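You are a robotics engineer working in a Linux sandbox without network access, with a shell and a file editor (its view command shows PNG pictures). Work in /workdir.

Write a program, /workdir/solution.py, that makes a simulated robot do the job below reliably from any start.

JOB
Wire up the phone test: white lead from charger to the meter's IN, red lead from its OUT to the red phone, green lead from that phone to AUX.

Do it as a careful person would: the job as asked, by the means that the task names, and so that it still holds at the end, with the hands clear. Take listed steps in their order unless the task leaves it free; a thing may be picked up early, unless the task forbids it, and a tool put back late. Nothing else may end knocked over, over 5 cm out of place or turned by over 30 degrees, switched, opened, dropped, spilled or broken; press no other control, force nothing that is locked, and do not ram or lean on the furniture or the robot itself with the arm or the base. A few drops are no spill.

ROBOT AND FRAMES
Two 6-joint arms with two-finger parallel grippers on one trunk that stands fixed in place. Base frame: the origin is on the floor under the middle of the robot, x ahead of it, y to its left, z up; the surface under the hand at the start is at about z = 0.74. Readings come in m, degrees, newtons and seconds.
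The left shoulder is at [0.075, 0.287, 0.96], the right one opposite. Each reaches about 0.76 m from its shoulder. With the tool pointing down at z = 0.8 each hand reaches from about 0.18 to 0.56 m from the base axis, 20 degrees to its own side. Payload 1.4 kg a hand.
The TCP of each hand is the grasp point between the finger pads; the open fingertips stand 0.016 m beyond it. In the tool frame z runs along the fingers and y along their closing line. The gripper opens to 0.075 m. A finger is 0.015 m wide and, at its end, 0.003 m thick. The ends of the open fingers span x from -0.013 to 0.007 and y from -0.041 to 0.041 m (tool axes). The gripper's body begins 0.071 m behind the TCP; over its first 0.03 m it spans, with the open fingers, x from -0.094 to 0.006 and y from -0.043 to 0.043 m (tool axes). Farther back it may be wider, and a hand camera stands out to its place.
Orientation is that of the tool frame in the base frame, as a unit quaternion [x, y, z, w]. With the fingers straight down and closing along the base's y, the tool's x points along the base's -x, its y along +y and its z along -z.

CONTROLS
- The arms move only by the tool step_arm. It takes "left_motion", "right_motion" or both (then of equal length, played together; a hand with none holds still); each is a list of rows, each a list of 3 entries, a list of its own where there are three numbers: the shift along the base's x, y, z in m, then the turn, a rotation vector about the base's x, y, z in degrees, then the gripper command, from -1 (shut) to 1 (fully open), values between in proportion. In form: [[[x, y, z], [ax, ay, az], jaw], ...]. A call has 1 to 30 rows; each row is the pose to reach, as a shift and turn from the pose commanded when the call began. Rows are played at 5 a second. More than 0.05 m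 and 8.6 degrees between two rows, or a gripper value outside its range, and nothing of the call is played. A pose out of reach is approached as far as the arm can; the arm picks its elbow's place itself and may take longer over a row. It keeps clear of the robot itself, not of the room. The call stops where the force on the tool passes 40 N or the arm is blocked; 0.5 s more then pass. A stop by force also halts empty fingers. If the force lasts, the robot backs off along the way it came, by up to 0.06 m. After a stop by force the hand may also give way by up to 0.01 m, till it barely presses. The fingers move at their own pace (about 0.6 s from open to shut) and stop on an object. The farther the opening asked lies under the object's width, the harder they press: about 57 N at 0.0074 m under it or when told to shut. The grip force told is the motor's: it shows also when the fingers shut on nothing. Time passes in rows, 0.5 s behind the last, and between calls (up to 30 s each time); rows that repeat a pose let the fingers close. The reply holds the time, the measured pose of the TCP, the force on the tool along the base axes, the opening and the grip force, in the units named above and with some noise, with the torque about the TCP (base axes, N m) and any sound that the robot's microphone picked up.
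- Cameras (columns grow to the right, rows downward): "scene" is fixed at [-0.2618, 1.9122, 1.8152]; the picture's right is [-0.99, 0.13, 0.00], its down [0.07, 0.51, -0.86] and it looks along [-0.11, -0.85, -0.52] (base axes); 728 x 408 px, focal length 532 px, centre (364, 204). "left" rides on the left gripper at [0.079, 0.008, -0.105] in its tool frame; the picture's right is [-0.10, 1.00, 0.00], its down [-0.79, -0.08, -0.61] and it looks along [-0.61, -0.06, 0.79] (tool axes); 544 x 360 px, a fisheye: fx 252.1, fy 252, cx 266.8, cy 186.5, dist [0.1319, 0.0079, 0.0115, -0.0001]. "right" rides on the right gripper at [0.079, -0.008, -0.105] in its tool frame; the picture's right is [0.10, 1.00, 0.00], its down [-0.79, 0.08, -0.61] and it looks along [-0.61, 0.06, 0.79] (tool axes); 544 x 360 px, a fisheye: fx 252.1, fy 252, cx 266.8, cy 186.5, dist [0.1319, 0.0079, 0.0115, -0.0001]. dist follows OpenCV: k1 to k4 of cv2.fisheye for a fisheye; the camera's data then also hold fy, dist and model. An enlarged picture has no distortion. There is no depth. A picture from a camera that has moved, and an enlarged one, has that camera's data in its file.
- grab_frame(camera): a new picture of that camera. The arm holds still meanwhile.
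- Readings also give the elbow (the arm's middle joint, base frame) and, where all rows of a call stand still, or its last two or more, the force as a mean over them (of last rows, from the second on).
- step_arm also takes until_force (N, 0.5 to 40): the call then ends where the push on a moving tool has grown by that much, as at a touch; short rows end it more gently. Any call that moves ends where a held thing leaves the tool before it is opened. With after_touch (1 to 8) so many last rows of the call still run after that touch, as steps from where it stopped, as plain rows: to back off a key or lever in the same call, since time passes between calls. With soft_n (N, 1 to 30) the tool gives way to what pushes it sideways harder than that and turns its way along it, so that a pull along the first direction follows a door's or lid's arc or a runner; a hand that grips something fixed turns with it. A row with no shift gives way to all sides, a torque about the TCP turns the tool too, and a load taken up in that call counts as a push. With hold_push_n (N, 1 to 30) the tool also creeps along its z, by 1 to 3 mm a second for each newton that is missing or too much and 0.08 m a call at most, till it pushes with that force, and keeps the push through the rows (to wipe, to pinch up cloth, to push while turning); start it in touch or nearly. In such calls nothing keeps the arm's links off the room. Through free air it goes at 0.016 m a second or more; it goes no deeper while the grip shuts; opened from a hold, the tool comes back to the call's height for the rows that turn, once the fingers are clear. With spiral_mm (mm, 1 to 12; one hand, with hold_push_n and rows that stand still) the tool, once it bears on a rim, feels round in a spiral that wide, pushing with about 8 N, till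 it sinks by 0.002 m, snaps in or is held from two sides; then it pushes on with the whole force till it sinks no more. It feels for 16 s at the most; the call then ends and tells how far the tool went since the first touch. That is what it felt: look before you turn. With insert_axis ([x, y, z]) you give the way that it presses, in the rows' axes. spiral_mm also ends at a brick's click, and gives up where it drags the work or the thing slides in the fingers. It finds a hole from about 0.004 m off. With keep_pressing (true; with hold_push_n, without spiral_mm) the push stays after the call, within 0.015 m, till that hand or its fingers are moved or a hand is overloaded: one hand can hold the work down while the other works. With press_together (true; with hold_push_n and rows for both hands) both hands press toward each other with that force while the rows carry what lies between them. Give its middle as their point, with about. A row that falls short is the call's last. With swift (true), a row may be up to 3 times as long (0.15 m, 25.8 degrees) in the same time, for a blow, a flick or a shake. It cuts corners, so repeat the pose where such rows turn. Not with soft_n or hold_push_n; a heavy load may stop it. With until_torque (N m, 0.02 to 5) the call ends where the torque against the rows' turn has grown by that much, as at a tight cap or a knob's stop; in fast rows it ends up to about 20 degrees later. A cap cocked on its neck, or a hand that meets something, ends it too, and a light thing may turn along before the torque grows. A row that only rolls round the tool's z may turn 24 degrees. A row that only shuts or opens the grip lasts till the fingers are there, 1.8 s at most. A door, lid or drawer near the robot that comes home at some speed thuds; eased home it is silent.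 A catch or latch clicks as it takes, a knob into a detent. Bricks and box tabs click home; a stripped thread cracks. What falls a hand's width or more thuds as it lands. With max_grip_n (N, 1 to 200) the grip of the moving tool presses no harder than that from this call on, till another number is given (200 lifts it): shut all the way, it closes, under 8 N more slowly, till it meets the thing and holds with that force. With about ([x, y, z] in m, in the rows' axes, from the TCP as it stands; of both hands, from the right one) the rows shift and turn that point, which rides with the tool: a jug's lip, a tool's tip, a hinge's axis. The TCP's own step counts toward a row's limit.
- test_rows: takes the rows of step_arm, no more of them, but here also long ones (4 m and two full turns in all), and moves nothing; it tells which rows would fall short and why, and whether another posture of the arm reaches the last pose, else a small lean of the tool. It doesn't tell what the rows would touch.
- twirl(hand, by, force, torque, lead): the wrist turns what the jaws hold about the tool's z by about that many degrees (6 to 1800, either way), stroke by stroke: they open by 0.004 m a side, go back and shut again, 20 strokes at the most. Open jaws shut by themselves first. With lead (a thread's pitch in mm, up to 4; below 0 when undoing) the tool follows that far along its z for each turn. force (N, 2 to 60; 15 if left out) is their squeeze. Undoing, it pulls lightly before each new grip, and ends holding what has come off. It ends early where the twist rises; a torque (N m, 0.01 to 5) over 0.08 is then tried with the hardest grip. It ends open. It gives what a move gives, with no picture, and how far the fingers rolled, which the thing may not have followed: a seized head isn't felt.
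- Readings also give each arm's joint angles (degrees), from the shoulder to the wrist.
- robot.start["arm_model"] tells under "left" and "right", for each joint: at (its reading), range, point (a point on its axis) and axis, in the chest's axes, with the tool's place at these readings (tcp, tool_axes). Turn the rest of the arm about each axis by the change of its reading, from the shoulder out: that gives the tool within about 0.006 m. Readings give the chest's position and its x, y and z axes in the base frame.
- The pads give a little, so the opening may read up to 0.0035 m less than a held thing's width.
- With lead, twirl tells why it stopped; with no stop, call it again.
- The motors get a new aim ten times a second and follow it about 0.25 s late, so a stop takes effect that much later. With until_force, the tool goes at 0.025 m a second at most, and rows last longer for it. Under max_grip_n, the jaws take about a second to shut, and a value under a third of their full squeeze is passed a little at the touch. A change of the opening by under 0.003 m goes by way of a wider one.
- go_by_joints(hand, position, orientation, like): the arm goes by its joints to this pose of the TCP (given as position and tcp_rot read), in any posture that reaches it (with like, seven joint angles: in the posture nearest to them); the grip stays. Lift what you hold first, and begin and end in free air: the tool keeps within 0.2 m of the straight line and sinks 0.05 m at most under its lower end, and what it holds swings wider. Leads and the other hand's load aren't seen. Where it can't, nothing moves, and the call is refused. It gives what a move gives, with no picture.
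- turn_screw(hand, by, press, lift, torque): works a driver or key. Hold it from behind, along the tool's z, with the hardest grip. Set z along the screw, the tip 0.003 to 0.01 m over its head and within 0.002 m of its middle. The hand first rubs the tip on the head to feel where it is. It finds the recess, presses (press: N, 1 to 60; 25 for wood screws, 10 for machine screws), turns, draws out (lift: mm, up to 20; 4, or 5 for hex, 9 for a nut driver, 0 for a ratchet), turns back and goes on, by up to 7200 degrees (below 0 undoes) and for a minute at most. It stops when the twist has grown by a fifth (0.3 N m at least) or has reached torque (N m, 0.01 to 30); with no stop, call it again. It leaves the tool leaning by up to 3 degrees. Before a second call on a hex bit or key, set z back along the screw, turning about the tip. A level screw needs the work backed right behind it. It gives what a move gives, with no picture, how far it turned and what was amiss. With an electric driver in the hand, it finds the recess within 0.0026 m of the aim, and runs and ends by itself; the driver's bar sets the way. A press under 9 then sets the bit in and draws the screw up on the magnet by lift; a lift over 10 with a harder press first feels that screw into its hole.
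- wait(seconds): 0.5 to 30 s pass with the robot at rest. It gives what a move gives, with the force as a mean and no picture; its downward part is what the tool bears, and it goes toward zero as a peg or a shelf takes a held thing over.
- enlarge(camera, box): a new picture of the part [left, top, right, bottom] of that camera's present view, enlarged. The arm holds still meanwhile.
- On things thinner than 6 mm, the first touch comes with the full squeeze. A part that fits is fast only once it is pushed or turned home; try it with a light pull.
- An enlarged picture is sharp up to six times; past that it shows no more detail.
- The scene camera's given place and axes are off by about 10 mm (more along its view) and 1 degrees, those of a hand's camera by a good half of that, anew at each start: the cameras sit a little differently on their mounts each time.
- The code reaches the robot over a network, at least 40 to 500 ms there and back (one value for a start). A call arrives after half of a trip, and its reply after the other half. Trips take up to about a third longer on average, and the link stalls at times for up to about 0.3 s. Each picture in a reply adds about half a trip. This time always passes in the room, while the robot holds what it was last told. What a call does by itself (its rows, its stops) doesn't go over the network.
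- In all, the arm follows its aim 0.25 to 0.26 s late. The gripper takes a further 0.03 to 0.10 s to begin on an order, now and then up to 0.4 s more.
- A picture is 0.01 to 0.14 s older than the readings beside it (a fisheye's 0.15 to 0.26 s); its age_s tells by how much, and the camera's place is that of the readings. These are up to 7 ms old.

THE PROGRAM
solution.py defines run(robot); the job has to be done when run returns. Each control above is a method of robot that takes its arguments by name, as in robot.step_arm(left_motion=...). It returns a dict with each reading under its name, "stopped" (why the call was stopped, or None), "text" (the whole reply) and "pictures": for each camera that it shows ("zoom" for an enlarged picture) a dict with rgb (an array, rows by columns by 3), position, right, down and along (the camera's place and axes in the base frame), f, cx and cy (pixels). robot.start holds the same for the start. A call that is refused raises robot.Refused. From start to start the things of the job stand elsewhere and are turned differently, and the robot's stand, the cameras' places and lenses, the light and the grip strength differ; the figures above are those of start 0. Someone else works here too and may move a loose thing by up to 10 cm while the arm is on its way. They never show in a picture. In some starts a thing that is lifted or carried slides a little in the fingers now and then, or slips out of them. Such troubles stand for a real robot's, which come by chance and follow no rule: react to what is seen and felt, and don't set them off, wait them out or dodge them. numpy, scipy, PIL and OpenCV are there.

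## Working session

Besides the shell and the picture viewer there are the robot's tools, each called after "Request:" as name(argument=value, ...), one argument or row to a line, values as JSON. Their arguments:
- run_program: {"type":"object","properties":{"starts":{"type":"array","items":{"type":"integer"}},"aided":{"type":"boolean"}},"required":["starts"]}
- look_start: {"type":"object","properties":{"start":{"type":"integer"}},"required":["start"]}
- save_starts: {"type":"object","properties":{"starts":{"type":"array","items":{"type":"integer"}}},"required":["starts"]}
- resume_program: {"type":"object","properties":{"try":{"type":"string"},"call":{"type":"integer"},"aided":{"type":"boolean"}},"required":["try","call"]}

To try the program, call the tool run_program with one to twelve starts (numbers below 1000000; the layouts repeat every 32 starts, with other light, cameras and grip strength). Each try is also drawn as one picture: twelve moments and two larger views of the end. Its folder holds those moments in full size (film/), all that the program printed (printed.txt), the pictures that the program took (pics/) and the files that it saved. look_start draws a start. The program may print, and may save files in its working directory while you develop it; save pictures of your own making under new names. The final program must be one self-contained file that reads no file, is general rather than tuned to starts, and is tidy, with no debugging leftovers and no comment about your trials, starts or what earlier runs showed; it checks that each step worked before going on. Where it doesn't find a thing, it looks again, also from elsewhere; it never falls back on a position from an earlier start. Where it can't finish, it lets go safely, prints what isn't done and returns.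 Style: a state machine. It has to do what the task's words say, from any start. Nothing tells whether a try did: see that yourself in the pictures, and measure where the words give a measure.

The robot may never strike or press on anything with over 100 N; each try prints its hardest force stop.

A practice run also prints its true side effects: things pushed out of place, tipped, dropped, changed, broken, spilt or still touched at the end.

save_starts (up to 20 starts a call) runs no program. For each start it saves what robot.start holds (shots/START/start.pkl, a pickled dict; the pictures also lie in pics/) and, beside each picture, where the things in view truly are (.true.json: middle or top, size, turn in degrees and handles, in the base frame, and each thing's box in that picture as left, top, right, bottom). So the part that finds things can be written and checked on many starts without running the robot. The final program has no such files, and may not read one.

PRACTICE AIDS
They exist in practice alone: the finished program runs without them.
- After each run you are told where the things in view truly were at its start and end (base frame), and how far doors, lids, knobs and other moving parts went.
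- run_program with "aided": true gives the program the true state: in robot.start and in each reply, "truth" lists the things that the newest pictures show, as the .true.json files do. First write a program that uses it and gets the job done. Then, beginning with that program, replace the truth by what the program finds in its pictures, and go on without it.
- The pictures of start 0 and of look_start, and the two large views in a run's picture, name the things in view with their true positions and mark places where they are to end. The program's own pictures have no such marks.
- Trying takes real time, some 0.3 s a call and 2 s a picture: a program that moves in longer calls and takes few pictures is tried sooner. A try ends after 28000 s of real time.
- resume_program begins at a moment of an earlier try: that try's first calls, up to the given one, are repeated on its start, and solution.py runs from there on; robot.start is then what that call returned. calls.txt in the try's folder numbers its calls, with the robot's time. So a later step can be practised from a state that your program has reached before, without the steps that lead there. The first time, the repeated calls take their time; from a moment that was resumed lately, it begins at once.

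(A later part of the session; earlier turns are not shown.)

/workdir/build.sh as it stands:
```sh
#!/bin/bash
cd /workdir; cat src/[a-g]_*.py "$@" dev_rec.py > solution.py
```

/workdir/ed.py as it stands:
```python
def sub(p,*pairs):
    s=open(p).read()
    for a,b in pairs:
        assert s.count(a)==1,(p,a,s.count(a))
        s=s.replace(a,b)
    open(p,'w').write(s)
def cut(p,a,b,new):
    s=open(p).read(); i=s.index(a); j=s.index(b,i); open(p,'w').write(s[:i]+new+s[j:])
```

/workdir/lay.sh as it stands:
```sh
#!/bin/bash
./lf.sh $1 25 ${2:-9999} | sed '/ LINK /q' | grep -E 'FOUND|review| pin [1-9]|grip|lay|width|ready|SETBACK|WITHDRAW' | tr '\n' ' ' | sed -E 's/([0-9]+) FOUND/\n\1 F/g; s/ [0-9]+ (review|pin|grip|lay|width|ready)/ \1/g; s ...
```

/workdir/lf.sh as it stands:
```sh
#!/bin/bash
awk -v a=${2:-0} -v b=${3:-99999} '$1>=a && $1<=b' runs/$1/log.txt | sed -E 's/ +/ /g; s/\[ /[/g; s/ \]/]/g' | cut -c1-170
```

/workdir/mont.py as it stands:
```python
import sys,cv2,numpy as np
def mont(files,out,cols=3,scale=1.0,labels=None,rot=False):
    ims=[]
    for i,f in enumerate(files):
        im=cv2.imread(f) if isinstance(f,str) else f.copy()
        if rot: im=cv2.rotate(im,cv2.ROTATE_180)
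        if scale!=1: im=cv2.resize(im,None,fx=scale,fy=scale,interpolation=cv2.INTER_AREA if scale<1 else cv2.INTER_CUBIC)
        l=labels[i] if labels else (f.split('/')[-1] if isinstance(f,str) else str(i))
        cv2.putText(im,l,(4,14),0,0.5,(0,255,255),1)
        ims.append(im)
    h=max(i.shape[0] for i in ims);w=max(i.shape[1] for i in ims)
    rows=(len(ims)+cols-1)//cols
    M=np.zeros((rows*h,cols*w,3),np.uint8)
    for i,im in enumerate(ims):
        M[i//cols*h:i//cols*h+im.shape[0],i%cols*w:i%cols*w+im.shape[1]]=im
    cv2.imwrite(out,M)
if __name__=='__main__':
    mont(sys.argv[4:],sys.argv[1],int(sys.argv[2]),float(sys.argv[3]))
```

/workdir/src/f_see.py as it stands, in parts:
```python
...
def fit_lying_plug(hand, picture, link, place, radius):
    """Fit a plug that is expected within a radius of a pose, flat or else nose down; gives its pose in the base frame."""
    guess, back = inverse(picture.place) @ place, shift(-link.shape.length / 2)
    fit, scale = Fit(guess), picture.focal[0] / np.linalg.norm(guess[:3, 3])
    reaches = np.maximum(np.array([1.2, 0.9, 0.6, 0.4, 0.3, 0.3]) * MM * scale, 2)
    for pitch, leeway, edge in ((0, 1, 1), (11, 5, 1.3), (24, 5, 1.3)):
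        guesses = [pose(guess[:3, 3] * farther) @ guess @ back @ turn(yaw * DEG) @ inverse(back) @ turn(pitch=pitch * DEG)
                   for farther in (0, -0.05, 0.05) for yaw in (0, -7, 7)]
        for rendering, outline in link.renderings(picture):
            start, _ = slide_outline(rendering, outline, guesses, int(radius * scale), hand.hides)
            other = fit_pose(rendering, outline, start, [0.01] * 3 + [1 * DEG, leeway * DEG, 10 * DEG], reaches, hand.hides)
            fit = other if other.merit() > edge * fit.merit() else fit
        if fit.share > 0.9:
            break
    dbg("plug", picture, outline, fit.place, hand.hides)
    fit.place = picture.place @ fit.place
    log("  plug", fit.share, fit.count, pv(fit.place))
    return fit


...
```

View /workdir/runs/023_start13/film.png

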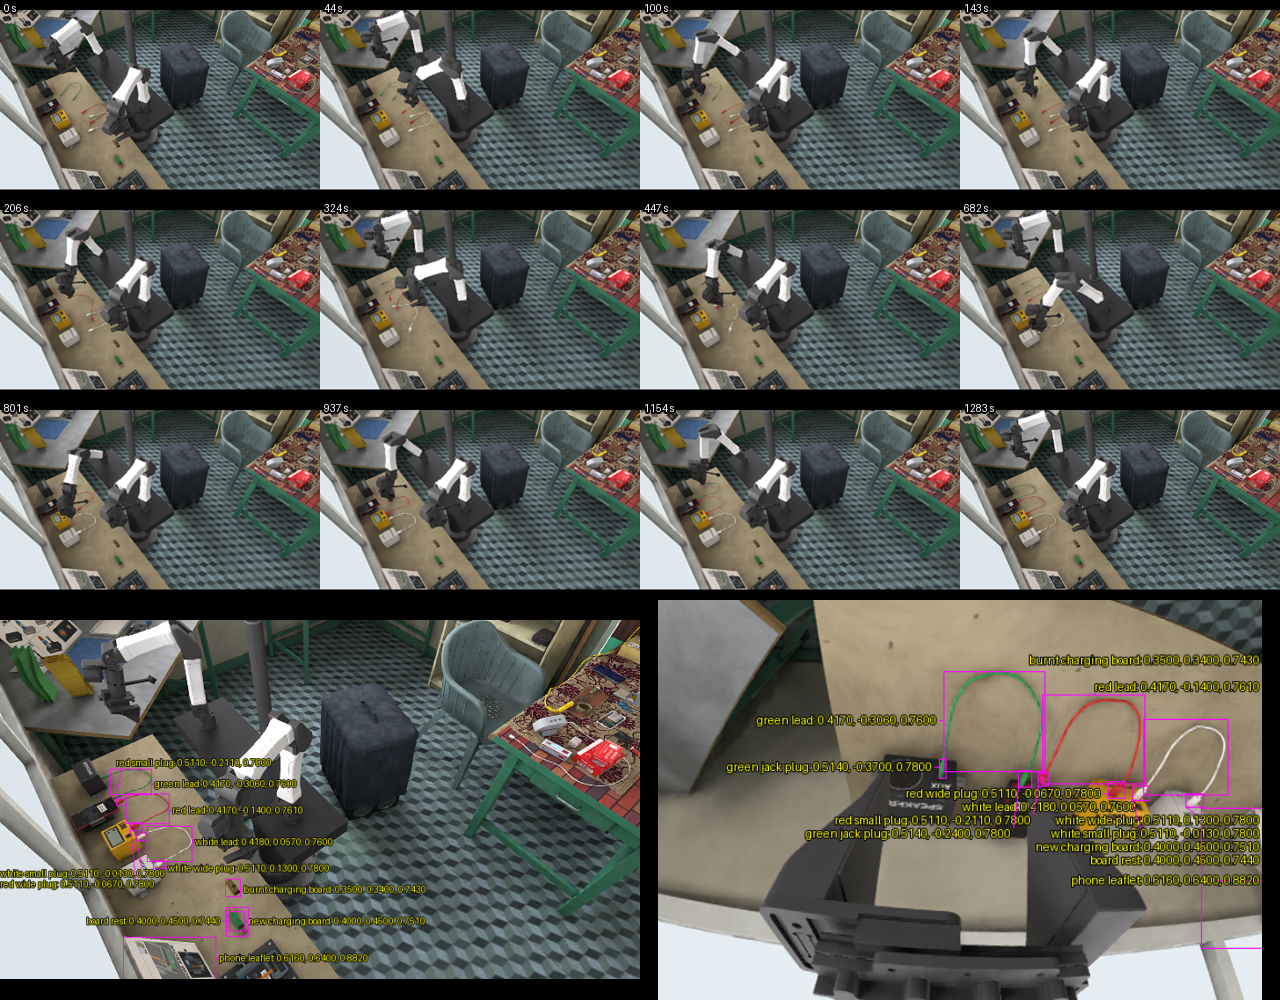

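```bash
cd /workdir; cp solution.py keep_023.py; for s in 13 17 21 23; do echo "== $s"; ./lay.sh 023_start$s; grep -E 'PUSHED|SETBACK|OUT|seat' runs/023_start$s/log.txt | sed -E 's/ +/ /g' | cut -c1-120; done
```

```text
== 13

35 F 5 [478 -300 32] [-37 74] review 0 grip T 23 [-15 0 0] 33 width 7 lay [432 -418 -2] [-80 -45] 
62 F 4 [418 -194 44] [-100 48] review 0 grip T 23 [-15 0 0] 33 width 7 lay [435 -298 -1] [-80 -55] 
86 F 3 [424 -37 2] [-99 176] review 0 grip T 27 [-15 0 0] 33 width 11 lay [438 -204 -1] [-80 10] 
111 F 2 [400 81 68] [-129 150] pin 13 T review 5 cord T tangled T 
115 F 1 [410 6 -17] [-116 20] review 7 taken T placed T tangled T 
139 F 2 [400 81 68] [-129 150] pin 14 T review 5 cord T tangled T grip F 17 [-89 5 -12] 15 width 3 lay [444 -85 67] [-80 -15] 
161 F 1 [457 -136 -31] [-65 -120] pin 7 T review 5 bare F cord T tangled T 
172 F 4 [436 -298 5] [-78 -55] review 9 taken T placed T tangled T 
176 F 3 [441 -204 68] [-77 10] review 8 placed T tangled T 
181 F 2 [436 -83 69] [-88 -13] pin 6 F review 6 bare F taken T tangled T 
185 F 1 [457 -137 -33] [-65 -120] pin 7 T review 5 cord T tangled T grip F 17 [-59 2 -0] 15 194 WITHDRAW 
199 F 1 [456 -136 -31] [-65 -120] pin 7 T review 5 cord T tangled T grip F 17 [-59 2 -0] 15 208 WITHDRAW 
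213 F 1 [456 -136 -31] [-66 -120] pin 7 T review 5 bare F cord T tangled T grip F 17 [-59 2 -0] 15 232 SETBACK stopped in row 3 (right hand): the held thing left the tool; the commanded pose
239 F 1 [445 -134 -30] [-77 -118] pin 7 T review 5 bare F cord T tangled T grip F 17 [-54 2 -2] 15 width 3 lay [447 19 -30] [-80 35] 
279 F 2 [398 -52 60] [-127 16] review 2 
288 F 2 [398 -52 60] [-127 16] review 2 grip T 31 [-18 0 0] 33 width 14 lay [444 -85 -2] [-80 -15] 
106 LAY 2 the red lead's wide plug in the meter's OUT
135 LAY 2 the red lead's wide plug in the meter's OUT
176 LAY 2 the red lead's wide plug in the meter's OUT
232 SETBACK stopped in row 3 (right hand): the held thing left the tool; the commanded pose is now the measured one
274 LAY 2 the red lead's wide plug in the meter's OUT
283 LAY 2 the red lead's wide plug in the meter's OUT
328 LAY 2 the red lead's wide plug in the meter's OUT
385 PUSHED 0 16 snap [ 8.3 -0.2 0.4 -0.2 -0. -0.1] 9.1
446 PUSHED 1 13 snap [ 4.9 -0. 0.3 0.3 -0.1 -0.4] 6.5
449 LINK 2 the red lead's wide plug in the meter's OUT
506 PUSHED 2 16 snap [ 9.1 0.1 0.9 -0. 0.3 0.4] 9.1
586 PUSHED 3 19 snap [ 6.7 0.3 0.7 0.5 0.1 -0.1] 6.5
647 PUSHED 4 19 snap [13.8 -0.3 1.5 -0.1 0.2 0.3] 14.0
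710 PUSHED 5 16 snap [13.5 -0.4 0.1 0.2 0. -0.6] 14.0
717 seat [0.96, 0.91, 0.8] 98 [-1.5 -0.2 1. 0.2 0.9 -0.2] 0.25
721 seat [1.0, 1.0, 1.0] 92 [-5.4 -0.8 4.2 0.1 -0.1 -0.1] 0.41
724 seat [0.99, 0.9] 96 [-1.1 0. 0.7 0.5 1.3 0.2] 0.32
727 seat [0.99, 1.0] 84 [-0.3 0.1 0.4 0. 0.9 -0.3] 0.44
730 seat [0.97, 1.0] 71 [ 0.3 0. 0.1 -0.5 -0.2 0. ] 0.32
733 seat [1.0, 1.0] 71 [-4.7 -0.7 3.4 0.8 1.2 -0.1] 0.34
== 17

46 F 3 [379 -34 -13] [-93 75] review 0 grip T 27 [-15 0 0] 33 width 11 lay [391 -100 -0] [-80 10] 
71 F 2 [423 82 10] [-53 48] review 1 taken T 
75 F 1 [338 44 23] [-137 -44] review 2 crossing T tangled T 
79 F 0 [330 164 14] [-146 -68] review 0 grip F 31 [-18 0 0] 15 width 14 lay [399 257 -1] [-80 25] 
118 F 2 [422 83 12] [-53 49] pin 23 F review 4 taken T tangled T 
122 F 1 [331 26 -51] [-143 -63] review 0 bare F tangled T grip T 27 [-15 0 0] 33 width 11 lay [396 123 -0] [-80 35] 
157 F 2 [422 83 12] [-53 49] review 0 grip T 31 [-18 0 0] 33 width 14 lay [395 19 -0] [-80 -15] 
66 LAY 2 the red lead's wide plug in the meter's OUT
113 LAY 2 the red lead's wide plug in the meter's OUT
152 LAY 2 the red lead's wide plug in the meter's OUT
197 LAY 2 the red lead's wide plug in the meter's OUT
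249 PUSHED 0 13 snap [ 8. -0.3 0.4 -0.1 0. -0. ] 9.1
309 PUSHED 1 9 snap [ 4.6 -0.3 0.2 -0.2 -0.1 -0.1] 6.5
312 LINK 2 the red lead's wide plug in the meter's OUT
372 PUSHED 2 16 snap [ 8.9 -0.5 0.2 -0.5 -0.1 0.4] 9.1
429 PUSHED 3 16 snap [ 6.6 0.1 1.1 -0.4 0.2 0.2] 6.5
497 PUSHED 4 16 snap [12.6 0.3 0.8 -0.2 0. 0.2] 14.0
561 PUSHED 5 13 snap [12.2 -0.4 -0.1 0.2 0.4 -0.3] 14.0
568 seat [0.9, 0.79, 0.76] 96 [-1.7 -0.2 1.1 0.1 1.3 -0.2] 0.26
571 seat [1.0, 1.0, 1.0] 100 [-9.2 -0.5 7. 0. 0.6 0. ] 0.69
574 seat [0.95, 0.83] 103 [-1.1 -0.2 0.7 0.2 1.1 0. ] 0.3
578 seat [0.95, 0.95] 84 [-2.5 -0.1 2. 0.2 2. -0. ] 0.66
581 seat [0.92, 1.0] 77 [ 0.5 -0. 0.1 -0.5 -0.6 0.1] 0.23
584 seat [0.97, 1.0] 79 [-5.3 -0.7 3.8 0.7 1.1 -0. ] 0.37
== 21

37 F 5 [302 -166 -14] [-174 55] review 0 grip F 23 [-15 0 0] 2 width 7 lay [382 -266 0] [-95 -45] 
63 F 4 [342 -42 44] [-132 49] review 0 tangled T grip T 23 [-15 0 0] 33 width 7 lay [395 -146 0] [-80 -55] 
98 F 0 [330 301 30] [-143 22] review 0 grip F 31 [-18 0 0] 27 width 14 lay [394 304 0] [-80 25] 
85 LAY 2 the red lead's wide plug in the meter's OUT
128 LAY 2 the red lead's wide plug in the meter's OUT
200 PUSHED 0 13 snap [ 7.8 -0.3 0.3 0.2 0. 0.1] 9.1
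251 PUSHED 1 9 snap [ 4.7 -0.4 0.2 -0.3 0.2 0.1] 6.5
254 LINK 2 the red lead's wide plug in the meter's OUT
301 PUSHED 2 16 snap [ 8.6 -0.2 0.2 -0.3 0. -0.1] 9.1
358 PUSHED 3 13 snap [ 6.6 0.2 0.1 0.3 0.2 -0.3] 6.5
417 PUSHED 4 16 snap [11.6 -0.3 1.1 0.1 0.1 -0.2] 14.0
474 PUSHED 5 16 snap [11.2 -0.5 -0.7 0. 0.6 -0.2] 14.0
481 seat [0.99, 0.94, 0.9] 92 [-1.8 -0.2 1.1 0. 0.9 -0.1] 0.2
484 seat [1.0, 1.0, 1.0] 87 [-10.3 -0.5 7.5 0.1 0.8 -0.1] 0.53
487 seat [0.97, 0.96] 91 [-2. -0. 1.2 -0. 1.2 -0.1] 0.14
491 seat [1.0, 1.0] 76 [-2.8 -0. 2. 0.5 0.6 -0.1] 0.1
494 seat [1.0, 1.0] 69 [-5.3 -0.5 3.9 0.1 1. 0. ] 0.1
497 seat [1.0, 1.0] 70 [-6.3 -0.6 4.3 0.6 0.6 -0. ] 0.5
== 23

46 F 3 [405 -7 -19] [-68 54] pin 30 F review 9 placed T tangled T 
52 F 2 [457 102 -19] [-19 20] review 1 taken T 
56 F 1 [349 73 11] [-128 -63] review 2 crossing T tangled T 
60 F 0 [339 189 10] [-138 -91] review 0 grip F 31 [-18 0 0] 15 width 14 lay [399 305 -0] [-80 25] 
88 F 2 [457 102 -19] [-19 20] pin 32 F review 4 taken T tangled T 
92 F 1 [345 76 -57] [-131 -61] review 0 tangled T grip T 27 [-15 0 0] 33 width 11 lay [398 171 -0] [-80 35] 
133 F 2 [457 102 -19] [-19 20] review 0 grip T 31 [-18 0 0] 33 width 14 lay [397 67 -0] [-80 -15] 
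173 F 3 [405 -3 3] [-69 58] review 0 grip T 27 [-15 0 0] 33 width 11 lay [394 -51 -0] [-80 10] 
47 LAY 2 the red lead's wide plug in the meter's OUT
83 LAY 2 the red lead's wide plug in the meter's OUT
128 LAY 2 the red lead's wide plug in the meter's OUT
201 LAY 2 the red lead's wide plug in the meter's OUT
271 PUSHED 0 13 snap [ 7.7 -0.1 0.5 0.2 -0.2 0. ] 9.1
322 PUSHED 1 9 snap [ 3.9 -0.1 -0.2 -0.2 0.3 0.3] 6.5
325 LINK 2 the red lead's wide plug in the meter's OUT
387 PUSHED 2 16 snap [ 9. -0.1 0.3 -0. 0.1 -0.3] 9.1
449 PUSHED 3 16 snap [ 6.3 0.1 0.2 0.4 -0.2 -0.4] 6.5
516 PUSHED 4 19 snap [15. -0.5 0.5 0.1 -0.2 0.3] 14.0
567 PUSHED 5 16 snap [12.1 -0.5 -0.2 0.1 0.2 -0.1] 14.0
574 seat [0.95, 0.89, 0.92] 93 [-1.3 -0.1 0.9 0.1 0.4 -0.1] 0.13
577 seat [1.0, 1.0, 1.0] 89 [-9.2 -0.6 6.6 -0. 0.2 0.1] 0.65
580 seat [0.97, 0.89] 93 [-1. -0.1 0.6 0.2 1. -0.2] 0.24
584 seat [0.97, 1.0] 82 [-1. 0. 0.7 0.1 0.4 -0.1] 0.2
587 seat [0.97, 1.0] 74 [-1.1 -0.2 1.2 -0.1 0.5 0. ] 0.45
590 seat [1.0, 1.0] 74 [-5.8 -0.8 3.9 0.6 0.7 -0. ] 0.36
```

```bash
cd /workdir && ./lf.sh 023_start13 181 262 | grep -vE 'error|device' | cut -c1-140 | head -110
```

```text
181 plug 0.95 72 [437. -83.2 743.7 69.4 -0.3 0.1]
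181 plug 0.79 54 [432.7 -84. 751.8 69.5 -0.2 -0.4]
181 FOUND 2 [436.4 -83.2 69.4] [-88. -13.4]
181 REVIEW
181 pin 6 False
181 review 6 bare False taken True crossing False cord False placed False tangled True
181 CHOOSE
181 LAY 1 the white lead's small plug in the meter's IN
181 SEEK
184 guess 0.91 [449. -130.6 744.] -40.0
185 plug 1.0 59 [455.3 -137.1 746.3 -33. 7.9 -0.1]
185 FOUND 1 [457.2 -137. -33.] [-65.4 -120.8]
185 REVIEW
185 pin 7 True
185 review 5 bare True taken False crossing False cord True placed False tangled True
185 APPROACH
185 grip False 17.0 [-59.7 2.4 -0.] 15.0
187 plug 1.0 96 [454.8 -134.9 744.4 -33.4 7.2 0.1]
187 spot [-3.1 0.4 0.5 -0.4]
189 plug 0.9 48 [469.7 -143.8 733.8 -34.1 0.5 -0.2]
189 spot [14.2 1.2 -10.2 -0.8]
189 DESCEND
190 down [-6.3 1. 22.4] [-3.1 -1.7 1.2]
191 down [-2.7 0.9 19.8] [-3.6 -1.4 1.3]
192 down [-0.1 0.6 17.2] [-4.5 -1.4 2.7]
193 down [-0.4 0.2 16.5] [-2.4 -0.3 6.9]
194 down [-0.2 0.3 15.] [-2.2 0.1 14.4]
194 TABLE small plug [-0.2 0.3 15.] [-2.2 0.1 14.4]
194 WITHDRAW
195 SEEK
198 guess 0.91 [449. -130. 744.] -30.0
199 plug 1.0 63 [454.4 -136.6 747. -31.8 7.9 -0.4]
199 FOUND 1 [456.8 -136.4 -31.8] [-65.8 -120.3]
199 REVIEW
199 pin 7 True
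199 review 5 bare True taken False crossing False cord True placed False tangled True
199 APPROACH
199 grip False 17.0 [-59.7 2.6 -0.] 15.0
201 plug 1.0 97 [454.3 -133.7 744.7 -32.1 7. 0.2]
201 spot [-3.6 1. 0.7 -0.4]
203 plug 0.91 50 [469.4 -142.7 734.1 -33. 0.5 -0.2]
203 spot [14. 1.4 -9.9 -0.8]
203 DESCEND
204 down [-6.1 3. 23.6] [-3.2 -1.5 1.1]
205 down [-0.7 2.6 20.8] [-3.3 -1.5 0.7]
206 down [-0.1 -0.7 18.8] [-0.9 0. 1.7]
207 down [-1.2 -0.6 16.1] [-0.7 -0.4 3.8]
208 down [-0.9 -1. 15.] [-3.9 -2.1 10.4]
208 TABLE small plug [-0.9 -1. 15.] [-3.9 -2.1 10.4]
208 WITHDRAW
209 SEEK
212 guess 0.92 [448. -129.4 744.] -30.0
213 plug 1.0 62 [454.3 -136.3 746.6 -31.4 7.8 -0.4]
213 FOUND 1 [456.4 -136.2 -31.4] [-66.1 -120.1]
213 REVIEW
213 pin 7 True
213 review 5 bare False taken False crossing False cord True placed False tangled True
213 APPROACH
213 grip False 17.0 [-59.7 2.4 -0.] 15.0
215 plug 1.0 97 [454.8 -135.4 744.7 -32.1 6.8 0.]
215 spot [-1.8 -0.2 0.8 -0.7]
217 plug 0.95 57 [450.9 -132.5 746.4 -31.8 8.2 0.1]
217 spot [-6.7 0.2 2.4 0.3]
217 DESCEND
218 down [1.4 -2.5 10.8] [1.1 0.4 0.6]
219 down [0.5 -1.2 10.9] [1.5 0. -0.]
220 down [0.6 -0.3 8.4] [-2.4 -2.1 1.5]
221 down [0.9 -0.7 5.7] [0. -0.1 1.5]
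222 down [0.3 -0.6 3.3] [0.1 -0.2 1.9]
223 down [0.5 -0.8 1.9] [-1. -0.8 1.7]
224 down [0.3 -0.2 1.3] [-0.2 -0.5 1.8]
225 down [-0.2 -0.3 -0.2] [-0.7 -1.1 1.8]
226 down [-1. 0.4 -1.5] [-3.2 -2.3 1.4]
227 down [-0.9 0.5 -1.5] [-2. -1.8 1.1]
228 down [1.2 0.8 -2.1] [-0.8 -0.3 1.9]
229 down [0.9 0. -2.7] [-1.4 -0.5 1.1]
230 down [0.4 0. -4.] [-0.4 -0.1 3.]
231 down [0.1 0.7 -4.] [1.4 0.7 6.5]
231 TABLE small plug [0.1 0.7 -4.] [1.4 0.7 6.5]
231 GRASP
232 SETBACK stopped in row 3 (right hand): the held thing left the tool; the commanded pose is now the measured one
232 RECOVER
235 SEEK
238 guess 0.92 [438. -128.2 744.] -30.0
239 plug 1.0 56 [443.6 -134.7 746.3 -30.9 10.4 -0.3]
239 FOUND 1 [445.5 -134.6 -30.9] [-77.1 -118.9]
239 REVIEW
239 pin 7 True
239 review 5 bare False taken False crossing False cord True placed False tangled True
239 APPROACH
239 grip False 17.0 [-54.7 2.6 -2.5] 15.0
241 plug 1.0 94 [443.8 -134.5 744.9 -31.5 9.4 -0.1]
241 spot [-1.5 -0.7 1. -0.6]
243 plug 1.0 80 [444.2 -133.8 743.3 -31.5 9.4 0.]
243 spot [-1.6 0. -0.7 0.]
243 DESCEND
244 down [0.2 -1.2 10.7] [-0.1 -0.7 1.4]
245 down [0.5 -0.2 7.1] [-0.9 -0.9 1.8]
246 down [0.3 0.3 3.3] [-1.1 -1.4 1.4]
247 down [0.6 0.6 1.5] [0.2 -0.4 0.4]
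248 down [1.2 -0. 1.4] [-0.9 -0.7 0.2]
249 down [1.1 -0. 1.2] [-0.4 -0.1 1.]
250 down [0.1 -0.8 0.2] [-1.1 -0.5 1.2]
251 down [0.3 -0.5 -0.8] [-3.4 -2.2 2.5]
252 down [0.2 -0.5 -1.2] [-3.5 -2.5 4.1]
253 down [-0.1 -0.5 -1.3] [-3.4 -2.3 6.2]
253 TABLE small plug [-0.1 -0.5 -1.3] [-3.4 -2.3 6.2]
253 GRASP
254 width 3.1
255 LAY_DOWN
```

```bash
cd /workdir && python - <<'E'
from ed import *
sub('src/f_see.py',("        if fit.share > 0.9:\n            break","        if fit.share > 0.96:\n            break"))
E
./build.sh && python -c "import solution"
```

```text
(no output)
```

Request:
run_program(
  starts=[56,63,41,48,51,58,60,36],
)

```text
start 56: the program ran to its end; ended at 1191 s after 688 calls; force stops 0; side effects: none; picture: runs/024_start56/film.png
truly, at the start (base frame, m): white lead middle [0.245, 0.032, 0.742]; white wide plug middle [0.35, 0.084, 0.744], turned -92.0 degrees; white small plug middle [0.334, -0.03, 0.744], turned -92.0 degrees; red lead middle [0.334, 0.022, 0.743]; red wide plug middle [0.45, 0.066, 0.744], turned -103.0 degrees; red small plug middle [0.411, -0.048, 0.744], turned -103.0 degrees; green lead middle [0.218, -0.218, 0.741]; green jack plug middle [0.299, -0.127, 0.744], turned -70.0 degrees; green jack plug middle [0.329, -0.244, 0.744], turned -70.0 degrees; burnt charging board middle [0.3, 0.39, 0.743], turned -90.0 degrees
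truly, at the end (base frame, m): white lead middle [0.368, 0.107, 0.759]; white wide plug middle [0.461, 0.18, 0.78], turned -90.0 degrees; white small plug middle [0.461, 0.037, 0.779], turned -90.0 degrees; red lead middle [0.368, -0.099, 0.761]; red wide plug middle [0.461, -0.017, 0.78], turned -90.0 degrees; red small plug middle [0.461, -0.161, 0.78], turned -90.0 degrees; green lead middle [0.367, -0.255, 0.76]; green jack plug middle [0.464, -0.19, 0.78], turned -90.0 degrees; green jack plug middle [0.464, -0.32, 0.78], turned -90.0 degrees; burnt charging board middle [0.3, 0.39, 0.743], turned -90.0 degrees; new charging board middle [0.35, 0.5, 0.751], turned -90.0 degrees; board rest middle [0.35, 0.5, 0.744], turned -90.0 degrees; phone leaflet middle [0.566, 0.69, 0.882], turned -90.0 degrees
All three leads are plugged in.

start 63: the program ran to its end; ended at 1173 s after 706 calls; force stops 0; side effects: none; picture: runs/024_start63/film.png
truly, at the start (base frame, m): white lead middle [0.363, 0.059, 0.743]; white wide plug middle [0.462, 0.126, 0.744], turned -82.0 degrees; white small plug middle [0.459, 0.011, 0.744], turned -86.0 degrees; red lead middle [0.351, 0.039, 0.742]; red wide plug middle [0.465, 0.076, 0.744], turned -98.0 degrees; red small plug middle [0.429, -0.04, 0.744], turned -102.0 degrees; green lead middle [0.311, -0.106, 0.742]; green jack plug middle [0.431, -0.124, 0.744], turned -127.0 degrees; green jack plug middle [0.35, -0.213, 0.744], turned -127.0 degrees; burnt charging board middle [0.35, 0.44, 0.743], turned -90.0 degrees
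truly, at the end (base frame, m): white lead middle [0.418, 0.157, 0.76]; white wide plug middle [0.511, 0.23, 0.78], turned -90.0 degrees; white small plug middle [0.511, 0.087, 0.78], turned -90.0 degrees; red lead middle [0.417, -0.04, 0.76]; red wide plug middle [0.511, 0.033, 0.78], turned -90.0 degrees; red small plug middle [0.511, -0.111, 0.78], turned -90.0 degrees; green lead middle [0.417, -0.206, 0.76]; green jack plug middle [0.514, -0.14, 0.78], turned -90.0 degrees; green jack plug middle [0.514, -0.27, 0.78], turned -90.0 degrees; burnt charging board middle [0.35, 0.44, 0.743], turned -90.0 degrees; new charging board middle [0.4, 0.55, 0.751], turned -90.0 degrees; board rest middle [0.4, 0.55, 0.744], turned -90.0 degrees
All three leads are plugged in.

start 41: the program ran to its end; ended at 1153 s after 664 calls; force stops 0; side effects: none; picture: runs/024_start41/film.png
truly, at the start (base frame, m): white lead middle [0.345, 0.178, 0.742]; white wide plug middle [0.419, 0.27, 0.744], turned -67.0 degrees; white small plug middle [0.452, 0.159, 0.744], turned -67.0 degrees; red lead middle [0.415, 0.001, 0.742]; red wide plug middle [0.494, 0.091, 0.744], turned -71.0 degrees; red small plug middle [0.522, -0.027, 0.744], turned -71.0 degrees; green lead middle [0.24, -0.09, 0.737]; green jack plug middle [0.36, -0.083, 0.744], turned -115.0 degrees; green jack plug middle [0.299, -0.186, 0.744], turned -115.0 degrees; burnt charging board middle [0.35, 0.44, 0.743], turned -90.0 degrees; new charging board middle [0.4, 0.55, 0.751], turned -90.0 degrees; board rest middle [0.4, 0.55, 0.744], turned -90.0 degrees
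truly, at the end (base frame, m): white lead middle [0.418, 0.157, 0.759]; white wide plug middle [0.511, 0.23, 0.78], turned -90.0 degrees; white small plug middle [0.511, 0.087, 0.779], turned -90.0 degrees; red lead middle [0.361, -0.009, 0.752]; red wide plug middle [0.511, 0.033, 0.78], turned -90.0 degrees; red small plug middle [0.355, -0.137, 0.744], turned -130.0 degrees; green lead middle [0.334, -0.23, 0.742]; green jack plug middle [0.445, -0.18, 0.744], turned -95.0 degrees; green jack plug middle [0.422, -0.301, 0.745], turned -92.0 degrees; burnt charging board middle [0.35, 0.44, 0.743], turned -90.0 degrees; new charging board middle [0.4, 0.55, 0.751], turned -90.0 degrees; board rest middle [0.4, 0.55, 0.744], turned -90.0 degrees
Not done: the red lead's small plug in the red phone; the green lead's jack plug in the red phone; the green lead's jack plug in AUX

start 48: the program ran to its end; ended at 795 s after 529 calls; force stops 0; side effects: none; picture: runs/024_start48/film.png
truly, at the start (base frame, m): white lead middle [0.306, 0.266, 0.742]; white wide plug middle [0.424, 0.259, 0.744], turned -122.0 degrees; white small plug middle [0.353, 0.168, 0.744], turned -122.0 degrees; red lead middle [0.345, 0.099, 0.742]; red wide plug middle [0.455, 0.154, 0.744], turned -96.0 degrees; red small plug middle [0.431, 0.036, 0.744], turned -96.0 degrees; green lead middle [0.434, -0.028, 0.742]; green jack plug middle [0.553, 0.006, 0.744], turned -104.0 degrees; green jack plug middle [0.512, -0.107, 0.744], turned -104.0 degrees; burnt charging board middle [0.35, 0.49, 0.743], turned -90.0 degrees
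truly, at the end (base frame, m): white lead middle [0.418, 0.208, 0.76]; white wide plug middle [0.511, 0.28, 0.78], turned -90.0 degrees; white small plug middle [0.511, 0.137, 0.78], turned -90.0 degrees; red lead middle [0.418, 0.004, 0.76]; red wide plug middle [0.511, 0.083, 0.78], turned -90.0 degrees; red small plug middle [0.511, -0.061, 0.78], turned -90.0 degrees; green lead middle [0.416, -0.157, 0.76]; green jack plug middle [0.514, -0.09, 0.78], turned -90.0 degrees; green jack plug middle [0.514, -0.22, 0.78], turned -90.0 degrees; burnt charging board middle [0.35, 0.49, 0.743], turned -90.0 degrees; board rest middle [0.4, 0.6, 0.744], turned -90.0 degrees; new charging board middle [0.4, 0.6, 0.751], turned -90.0 degrees
All three leads are plugged in.

start 51: the program ran to its end; ended at 856 s after 541 calls; force stops 0; side effects: none; picture: runs/024_start51/film.png
truly, at the start (base frame, m): white lead middle [0.294, 0.111, 0.742]; white wide plug middle [0.366, 0.204, 0.744], turned -66.0 degrees; white small plug middle [0.401, 0.094, 0.744], turned -66.0 degrees; red lead middle [0.34, -0.001, 0.742]; red wide plug middle [0.448, 0.049, 0.744], turned -94.0 degrees; red small plug middle [0.427, -0.069, 0.744], turned -94.0 degrees; green lead middle [0.436, -0.193, 0.742]; green jack plug middle [0.507, -0.094, 0.744], turned -64.0 degrees; green jack plug middle [0.548, -0.208, 0.744], turned -64.0 degrees; burnt charging board middle [0.35, 0.44, 0.743], turned -90.0 degrees
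truly, at the end (base frame, m): white lead middle [0.418, 0.157, 0.76]; white wide plug middle [0.511, 0.23, 0.78], turned -90.0 degrees; white small plug middle [0.511, 0.087, 0.779], turned -90.0 degrees; red lead middle [0.417, -0.04, 0.76]; red wide plug middle [0.511, 0.033, 0.78], turned -90.0 degrees; red small plug middle [0.511, -0.111, 0.78], turned -90.0 degrees; green lead middle [0.417, -0.206, 0.76]; green jack plug middle [0.514, -0.14, 0.78], turned -90.0 degrees; green jack plug middle [0.514, -0.27, 0.78], turned -90.0 degrees; burnt charging board middle [0.35, 0.44, 0.743], turned -90.0 degrees; new charging board middle [0.4, 0.55, 0.751], turned -90.0 degrees; board rest middle [0.4, 0.55, 0.744], turned -90.0 degrees
All three leads are plugged in.

start 58: the program ran to its end; ended at 890 s after 510 calls; force stops 0; side effects: none; picture: runs/024_start58/film.png
truly, at the start (base frame, m): white lead middle [0.349, 0.226, 0.742]; white wide plug middle [0.417, 0.323, 0.744], turned -63.0 degrees; white small plug middle [0.457, 0.214, 0.744], turned -63.0 degrees; red lead middle [0.416, 0.042, 0.742]; red wide plug middle [0.482, 0.141, 0.744], turned -63.0 degrees; red small plug middle [0.526, 0.029, 0.744], turned -63.0 degrees; green lead middle [0.342, -0.152, 0.742]; green jack plug middle [0.464, -0.158, 0.744], turned -121.0 degrees; green jack plug middle [0.391, -0.254, 0.744], turned -121.0 degrees; burnt charging board middle [0.35, 0.49, 0.743], turned -90.0 degrees; new charging board middle [0.4, 0.6, 0.751], turned -90.0 degrees; board rest middle [0.4, 0.6, 0.744], turned -90.0 degrees
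truly, at the end (base frame, m): white lead middle [0.418, 0.208, 0.76]; white wide plug middle [0.511, 0.28, 0.78], turned -90.0 degrees; white small plug middle [0.511, 0.137, 0.78], turned -90.0 degrees; red lead middle [0.417, 0.01, 0.761]; red wide plug middle [0.511, 0.083, 0.78], turned -90.0 degrees; red small plug middle [0.511, -0.061, 0.78], turned -90.0 degrees; green lead middle [0.417, -0.155, 0.76]; green jack plug middle [0.514, -0.09, 0.78], turned -90.0 degrees; green jack plug middle [0.514, -0.22, 0.78], turned -90.0 degrees; burnt charging board middle [0.35, 0.49, 0.743], turned -90.0 degrees; board rest middle [0.4, 0.6, 0.744], turned -90.0 degrees; new charging board middle [0.4, 0.6, 0.751], turned -90.0 degrees
All three leads are plugged in.

start 60: the program ran to its end; ended at 917 s after 582 calls; force stops 0; side effects: none; picture: runs/024_start60/film.png
truly, at the start (base frame, m): white lead middle [0.28, 0.172, 0.742]; white wide plug middle [0.335, 0.276, 0.744], turned -56.0 degrees; white small plug middle [0.388, 0.174, 0.744], turned -56.0 degrees; red lead middle [0.34, 0.031, 0.742]; red wide plug middle [0.439, 0.097, 0.744], turned -85.0 degrees; red small plug middle [0.436, -0.024, 0.744], turned -85.0 degrees; green lead middle [0.219, -0.175, 0.742]; green jack plug middle [0.32, -0.107, 0.744], turned -84.0 degrees; green jack plug middle [0.319, -0.228, 0.744], turned -84.0 degrees; burnt charging board middle [0.3, 0.44, 0.743], turned -90.0 degrees
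truly, at the end (base frame, m): white lead middle [0.368, 0.157, 0.76]; white wide plug middle [0.461, 0.23, 0.78], turned -90.0 degrees; white small plug middle [0.461, 0.087, 0.78], turned -90.0 degrees; red lead middle [0.367, -0.04, 0.76]; red wide plug middle [0.461, 0.033, 0.78], turned -90.0 degrees; red small plug middle [0.461, -0.111, 0.78], turned -90.0 degrees; green lead middle [0.367, -0.205, 0.761]; green jack plug middle [0.464, -0.14, 0.78], turned -90.0 degrees; green jack plug middle [0.464, -0.27, 0.78], turned -90.0 degrees; burnt charging board middle [0.3, 0.44, 0.743], turned -90.0 degrees; new charging board middle [0.35, 0.55, 0.751], turned -90.0 degrees; board rest middle [0.35, 0.55, 0.744], turned -90.0 degrees
All three leads are plugged in.

start 36: the program ran to its end; ended at 933 s after 590 calls; force stops 0; side effects: none; picture: runs/024_start36/film.png
truly, at the start (base frame, m): white lead middle [0.223, 0.136, 0.742]; white wide plug middle [0.341, 0.138, 0.744], turned -118.0 degrees; white small plug middle [0.275, 0.04, 0.745], turned -117.0 degrees; red lead middle [0.278, 0.004, 0.742]; red wide plug middle [0.396, 0.019, 0.744], turned -112.0 degrees; red small plug middle [0.34, -0.088, 0.744], turned -112.0 degrees; green lead middle [0.311, -0.25, 0.742]; green jack plug middle [0.416, -0.189, 0.744], turned -89.0 degrees; green jack plug middle [0.407, -0.309, 0.744], turned -89.0 degrees; burnt charging board middle [0.3, 0.39, 0.743], turned -90.0 degrees
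truly, at the end (base frame, m): white lead middle [0.368, 0.108, 0.759]; white wide plug middle [0.461, 0.18, 0.78], turned -90.0 degrees; white small plug middle [0.461, 0.037, 0.779], turned -90.0 degrees; red lead middle [0.367, -0.089, 0.76]; red wide plug middle [0.461, -0.017, 0.78], turned -90.0 degrees; red small plug middle [0.461, -0.161, 0.78], turned -90.0 degrees; green lead middle [0.367, -0.255, 0.76]; green jack plug middle [0.464, -0.19, 0.78], turned -90.0 degrees; green jack plug middle [0.464, -0.32, 0.78], turned -90.0 degrees; burnt charging board middle [0.3, 0.39, 0.743], turned -90.0 degrees; new charging board middle [0.35, 0.5, 0.751], turned -90.0 degrees; board rest middle [0.35, 0.5, 0.744], turned -90.0 degrees; phone leaflet middle [0.566, 0.69, 0.882], turned -90.0 degrees
All three leads are plugged in.
```

```bash
cd /workdir; cp solution.py keep_024.py; ./lay.sh 024_start41 | grep -v LAY; grep -nE 'LINK|PUSHED|SETBACK' runs/024_start41/log.txt | sed -E 's/ +/ /g' | cut -c1-150
```

```text
38 F 5 [303 -202 -18] [-220 70] review 0 grip F 23 [-15 0 0] 2 width 7 lay [427 -319 -0] [-95 -45] 
65 F 4 [360 -98 59] [-164 45] review 0 grip T 23 [-15 0 0] 33 width 7 lay [443 -199 -0] [-80 -55] 
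89 F 3 [527 -22 25] [2 94] review 0 grip T 27 [-15 0 0] 33 width 11 lay [444 -105 -0] [-80 10] 
122 F 2 [507 89 23] [-20 61] review 0 grip T 31 [-18 0 0] 33 width 14 lay [447 13 -0] [-80 -15] 
145 F 1 [468 160 22] [-60 77] review 0 grip T 27 [-15 0 0] 33 width 11 lay [447 117 -0] [-80 35] 
307:199 LINK 0 the white lead's wide plug in the charger
397:267 PUSHED 0 13 snap [ 8.3 -0.1 0.2 0.1 -0.1 0.5] 9.1
400:270 LINK 1 the white lead's small plug in the meter's IN
480:328 PUSHED 1 9 snap [ 3.6 -0.1 -0.5 0.1 0.3 -0.1] 6.5
483:331 LINK 2 the red lead's wide plug in the meter's OUT
559:387 PUSHED 2 16 snap [ 9.1 -0.3 -0.3 0.1 -0. 0.2] 9.1
562:391 LINK 3 the red lead's small plug in the red phone
602:418 SETBACK the phone is not where it was
644:450 SETBACK the phone is not where it was
685:481 SETBACK the phone is not where it was
726:512 SETBACK the phone is not where it was
744:523 SETBACK what the camera sees does not agree with the readings
784:552 SETBACK the phone is not where it was
825:583 SETBACK the phone is not where it was
866:614 SETBACK the phone is not where it was
910:648 SETBACK the phone is not where it was
928:659 SETBACK what the camera sees does not agree with the readings
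```

View /workdir/runs/024_start41/film.png

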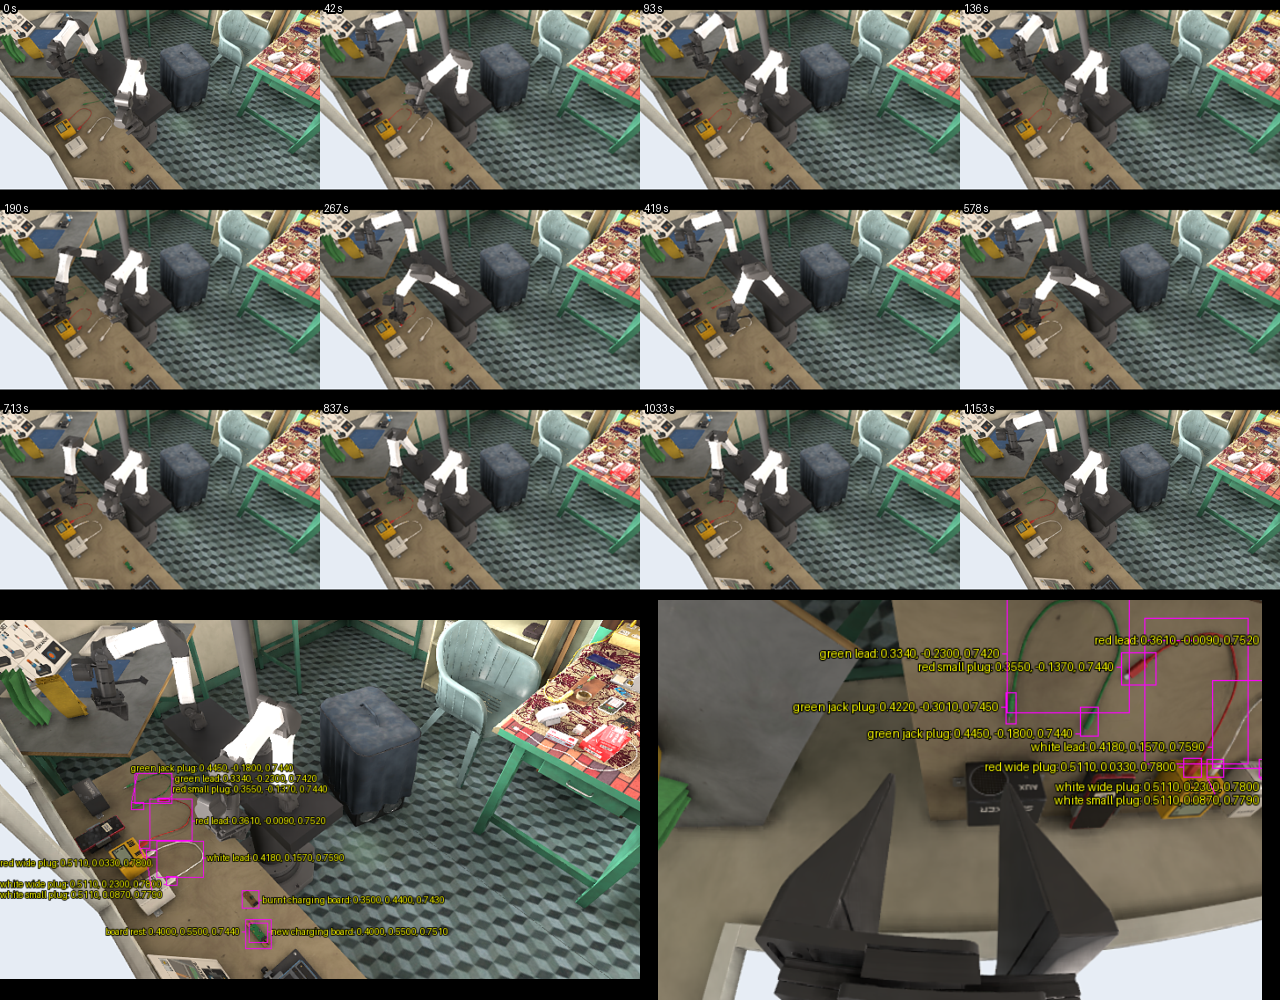

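```bash
cd /workdir && ./lf.sh 024_start41 0 30 | grep -vE 'tip' | cut -c1-150 | head -50; ./lf.sh 024_start41 391 455 | grep -vE 'down|guess' | cut -c1-140; cat replay.py pp.py
```

```text
0 CALIBRATE
4 mount [4.6 2.2 -9.8 -0.1 0. 0.]
8 mount [2.6 -2.2 8.2 -0.2 0. -0.]
8 SURVEY
10 wide 0.1 [598.2 -330.8 770.7 -1.1 1.4 -3.]
10 wide 0.09 [600.2 -53.6 777.6 1.4 0.5 -2.5]
10 wide 0.59 [525.5 -102.8 784.1 3.9 -0.3 -1.]
11 close 1.0 573 [522.6 -103.9 783.9 4.6 -1.7 -4.]
11 wide 0.36 [556.4 -266.5 786.1 -1. -0.9 -3.7]
12 close 1.0 648 [535.3 -261.9 794.4 4.5 -1.7 -3.8]
15 wide 0.14 [588. 52.3 748.3 3.6 4.7 4.7]
15 wide 0.45 [526.9 91.6 775.6 0.5 0.8 3.2]
16 close 0.99 773 [524.9 91.5 774.1 0.4 1.2 0.8]
18 wide 0.52 [524.7 233.1 771.3 1.7 1.6 3.9]
19 close 1.0 558 [524.7 232.2 771.3 0.2 1.4 0.6]
19 RELATE
21 wide 0.5 [524.2 234.6 772.7 1.2 1.4 3.3]
22 close 1.0 558 [524.5 233.9 772. 0.3 1.3 0.8]
22 wide 0.46 [524.6 91.3 773. -1. 1.3 2.8]
23 close 0.99 770 [525. 90.4 770.1 0.4 1.4 0.8]
26 wide 0.46 [512.7 100.3 792.3 -0.6 -2.3 -2.5]
27 close 0.99 773 [520.5 103.3 786.2 4.7 -2. -2.5]
27 wide 0.48 [537.7 -92.4 794.2 0.4 -2.6 -3.4]
28 close 0.97 483 [534.8 -94.9 795.6 4.7 -2. -2.5]
30 wide 0.63 [522. -105.7 783.6 5.4 -0.1 -0.3]
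391 LINK 3 the red lead's small plug in the red phone
391 SEEK
393 device 0.15 88 [-14.3 24. 17.5 0.2 -0.5 -0.1]
394 device 0.19 49 [-11.8 30.6 -9.8 -0.1 -0.4 -0.5]
396 plug 1.0 62 [456.2 -102.8 746.9 -7. -0.3 0.1]
396 FOUND 3 [458.7 -102.7 -7.] [-65.4 13.3]
396 PLAN
396 pin 0 0
396 APPROACH
396 grip True 27.4 [-15.7 0. 0.] 33.0
398 plug 0.92 154 [449.9 -118.7 744.1 -9.2 0.7 -3.5]
398 spot [-6.8 -16.9 0.2 -2.3]
398 error [1.7 11.9 -5.4] [-0.1 -0.2 -0.2]
400 plug 0.82 118 [453.1 -98.4 743.2 -8.7 0.1 0.4]
400 spot [-6.3 3.4 -0.7 0.5]
400 error [7.3 7.4 -4.7] [-0.1 -0.2 -0.2]
400 DESCEND
411 TABLE small plug [0.4 -1.1 -0.2] [-1.8 -0.3 5.8]
411 GRASP
412 width 10.9
413 MEASURE
415 held 0.98 50 [0.9 0.2 1.2 0.7 -4.1 0.3] 10.9
415 ALIGN
417 device 0.18 37 [-5.3 -2. 8. 0. -0.3 -0.]
418 device 0.19 38 [-1.4 -1.4 6.4 -0. -0.5 -0.]
418 SETBACK the phone is not where it was
418 RECOVER
422 SEEK
424 device 0.17 98 [2.3 44.2 11.5 0.8 -0.6 -0.3]
425 device 0.24 6 [-0. 2.3 1.5 -0. 0. 0.]
427 plug 1.0 72 [416.5 -121.3 745.9 -32.7 -0.4 0.2]
427 FOUND 3 [417.9 -121.3 -32.7] [-106. -5.6]
427 PLAN
427 pin 0 0
427 APPROACH
427 grip True 27.4 [-15.7 0. 0.] 33.0
429 plug 0.99 150 [408.3 -132.1 743.7 -34.5 -0.7 -2.6]
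429 spot [-2.2 -14.2 -0.2 -1.8]
429 error [16.9 18.3 -4.5] [-0.1 -0.2 -0.1]
431 plug 0.92 128 [414.7 -117.5 743.9 -34.4 -0.8 0.]
431 spot [-4.8 1.3 -0. 0.1]
431 error [20.2 14.5 -4.5] [-0.1 -0.2 -0.1]
431 DESCEND
443 TABLE small plug [-0.4 0.5 -0.6] [-1.2 -0.2 6.2]
443 GRASP
444 width 11.7
445 MEASURE
447 held 0.99 58 [-1. 0.1 1. 0.2 -3.4 1.2] 11.7
447 ALIGN
449 device 0.25 34 [9.4 4.7 7.4 -0. -0.5 0.1]
450 device 0.18 27 [12.1 2.9 6.3 0. -0.1 -0.1]
450 SETBACK the phone is not where it was
450 RECOVER
454 SEEK
"""replay.py run [lo hi]: rerun solution.py on a recording, drawing the fits made between calls lo and hi"""
import os,sys
os.environ['OMP_NUM_THREADS']='1'
import pickle,numpy as np,cv2
from mont import mont
run=sys.argv[1]; want=[]
for a in sys.argv[2:]:
    if a[0].isdigit(): lo,_,hi=a.partition('-'); want+=range(int(lo),int(hi or lo)+1)
src=open('solution.py' if 'new' in sys.argv else f'runs/{run}/solution.py').read()
f=open(f'runs/{run}/rec.pkl','rb')
import glob
pngs=sorted((p for p in glob.glob(f'runs/{run}/pics/*.png') if not os.path.basename(p).startswith('000_')),key=lambda p:int(os.path.basename(p).split('_')[0]))
class Done(BaseException): pass
class Robot:
    class Refused(Exception): pass
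    start=pickle.load(f)[2]; n=0
    def __getattr__(s,name):
        def call(**kw):
            if want and s.n>=max(want): raise Done
            try: nm,k,out=pickle.load(f)
            except EOFError: raise Done
            s.n+=1
            if nm!=name: print('diverged at',s.n,nm,name); raise Done
            if isinstance(out,str): raise s.Refused(out)
            for v in out.get('pictures',{}).values():
                if 'rgb' not in v: v['rgb']=cv2.imread(pngs.pop(0))[:,:,::-1]
            return out
        return call
G={}; exec(compile(src,'solution.py','exec'),G); R=Robot(); ims=[];labs=[]
def dbg(name,p,outline,place,hidden=None):
    if R.n not in want: return
    if name=='top':
        F=p.fields; im=np.dstack([F[G['WHITE']],np.maximum(F[G['WHITE']],F[G['GREEN']]),np.maximum(F[G['WHITE']],F[G['RED']])])
        im=cv2.resize((im*200).astype(np.uint8),None,fx=3,fy=3)
        for T in [place]+outline: cv2.circle(im,tuple(int(v) for v in ((T[:2,3]-p.grid[0,0,:2])[::-1]*3e3+1)),2,(255,0,255),-1)
        ims.append(cv2.rotate(im,cv2.ROTATE_180)); labs.append(f'{R.n} top'); return
    im=np.ascontiguousarray(np.clip(p.rgb,0,255).astype(np.uint8)[:,:,::-1])
    if outline is not None:
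        e=outline(place); px,_=e.drawn(p,place); h=hidden(G['carry'](place,e.points)) if hidden else np.zeros(len(px),bool)
        for (u,v),hh in zip(px,h):
            if p.holds(np.array([u,v])): cv2.circle(im,(int(round(u)),int(round(v))),0 if hh else 1,(255,0,255) if hh else (255,255,0),-1)
    ims.append(cv2.rotate(im,cv2.ROTATE_180)); labs.append(f'{R.n} {name}')
def log(*a):
    if 'log' in sys.argv and (not want or R.n>=min(want)):
        with np.printoptions(precision=1,suppress=True,linewidth=200): print(R.n,*[round(x,2) if isinstance(x,float) else x for x in a])
G['dbg']=dbg; G['log']=log
try: G['_run'](R)
except Done: pass
if ims:
    c=min(len(ims),4 if len(ims)>6 else 3); mont(ims,'view/a.png',c,{4:0.62,3:0.8,2:1,1:1}[c],labs)
"""pp.py run calls...: show the raw pictures taken at those calls"""
import sys,glob,os,cv2
from mont import mont
run=sys.argv[1]; want=[]
for a in sys.argv[2:]: lo,_,hi=a.partition('-'); want+=range(int(lo),int(hi or lo)+1)
pngs=sorted((p for p in glob.glob(f'runs/{run}/pics/*.png') if not os.path.basename(p).startswith('000_')),key=lambda p:int(os.path.basename(p).split('_')[0]))
calls=[int(l.split()[0]) for l in open(f'runs/{run}/calls.txt') if l.split()[-1] in('enlarge','grab_frame')]
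sel=[(c,p) for c,p in zip(calls,pngs) if c in want][:12]
c=min(len(sel),4 if len(sel)>6 else 3)
mont([p for _,p in sel],'view/a.png',c,{4:0.6,3:0.75,2:1,1:1}[c],[str(c) for c,_ in sel],rot=True)
```

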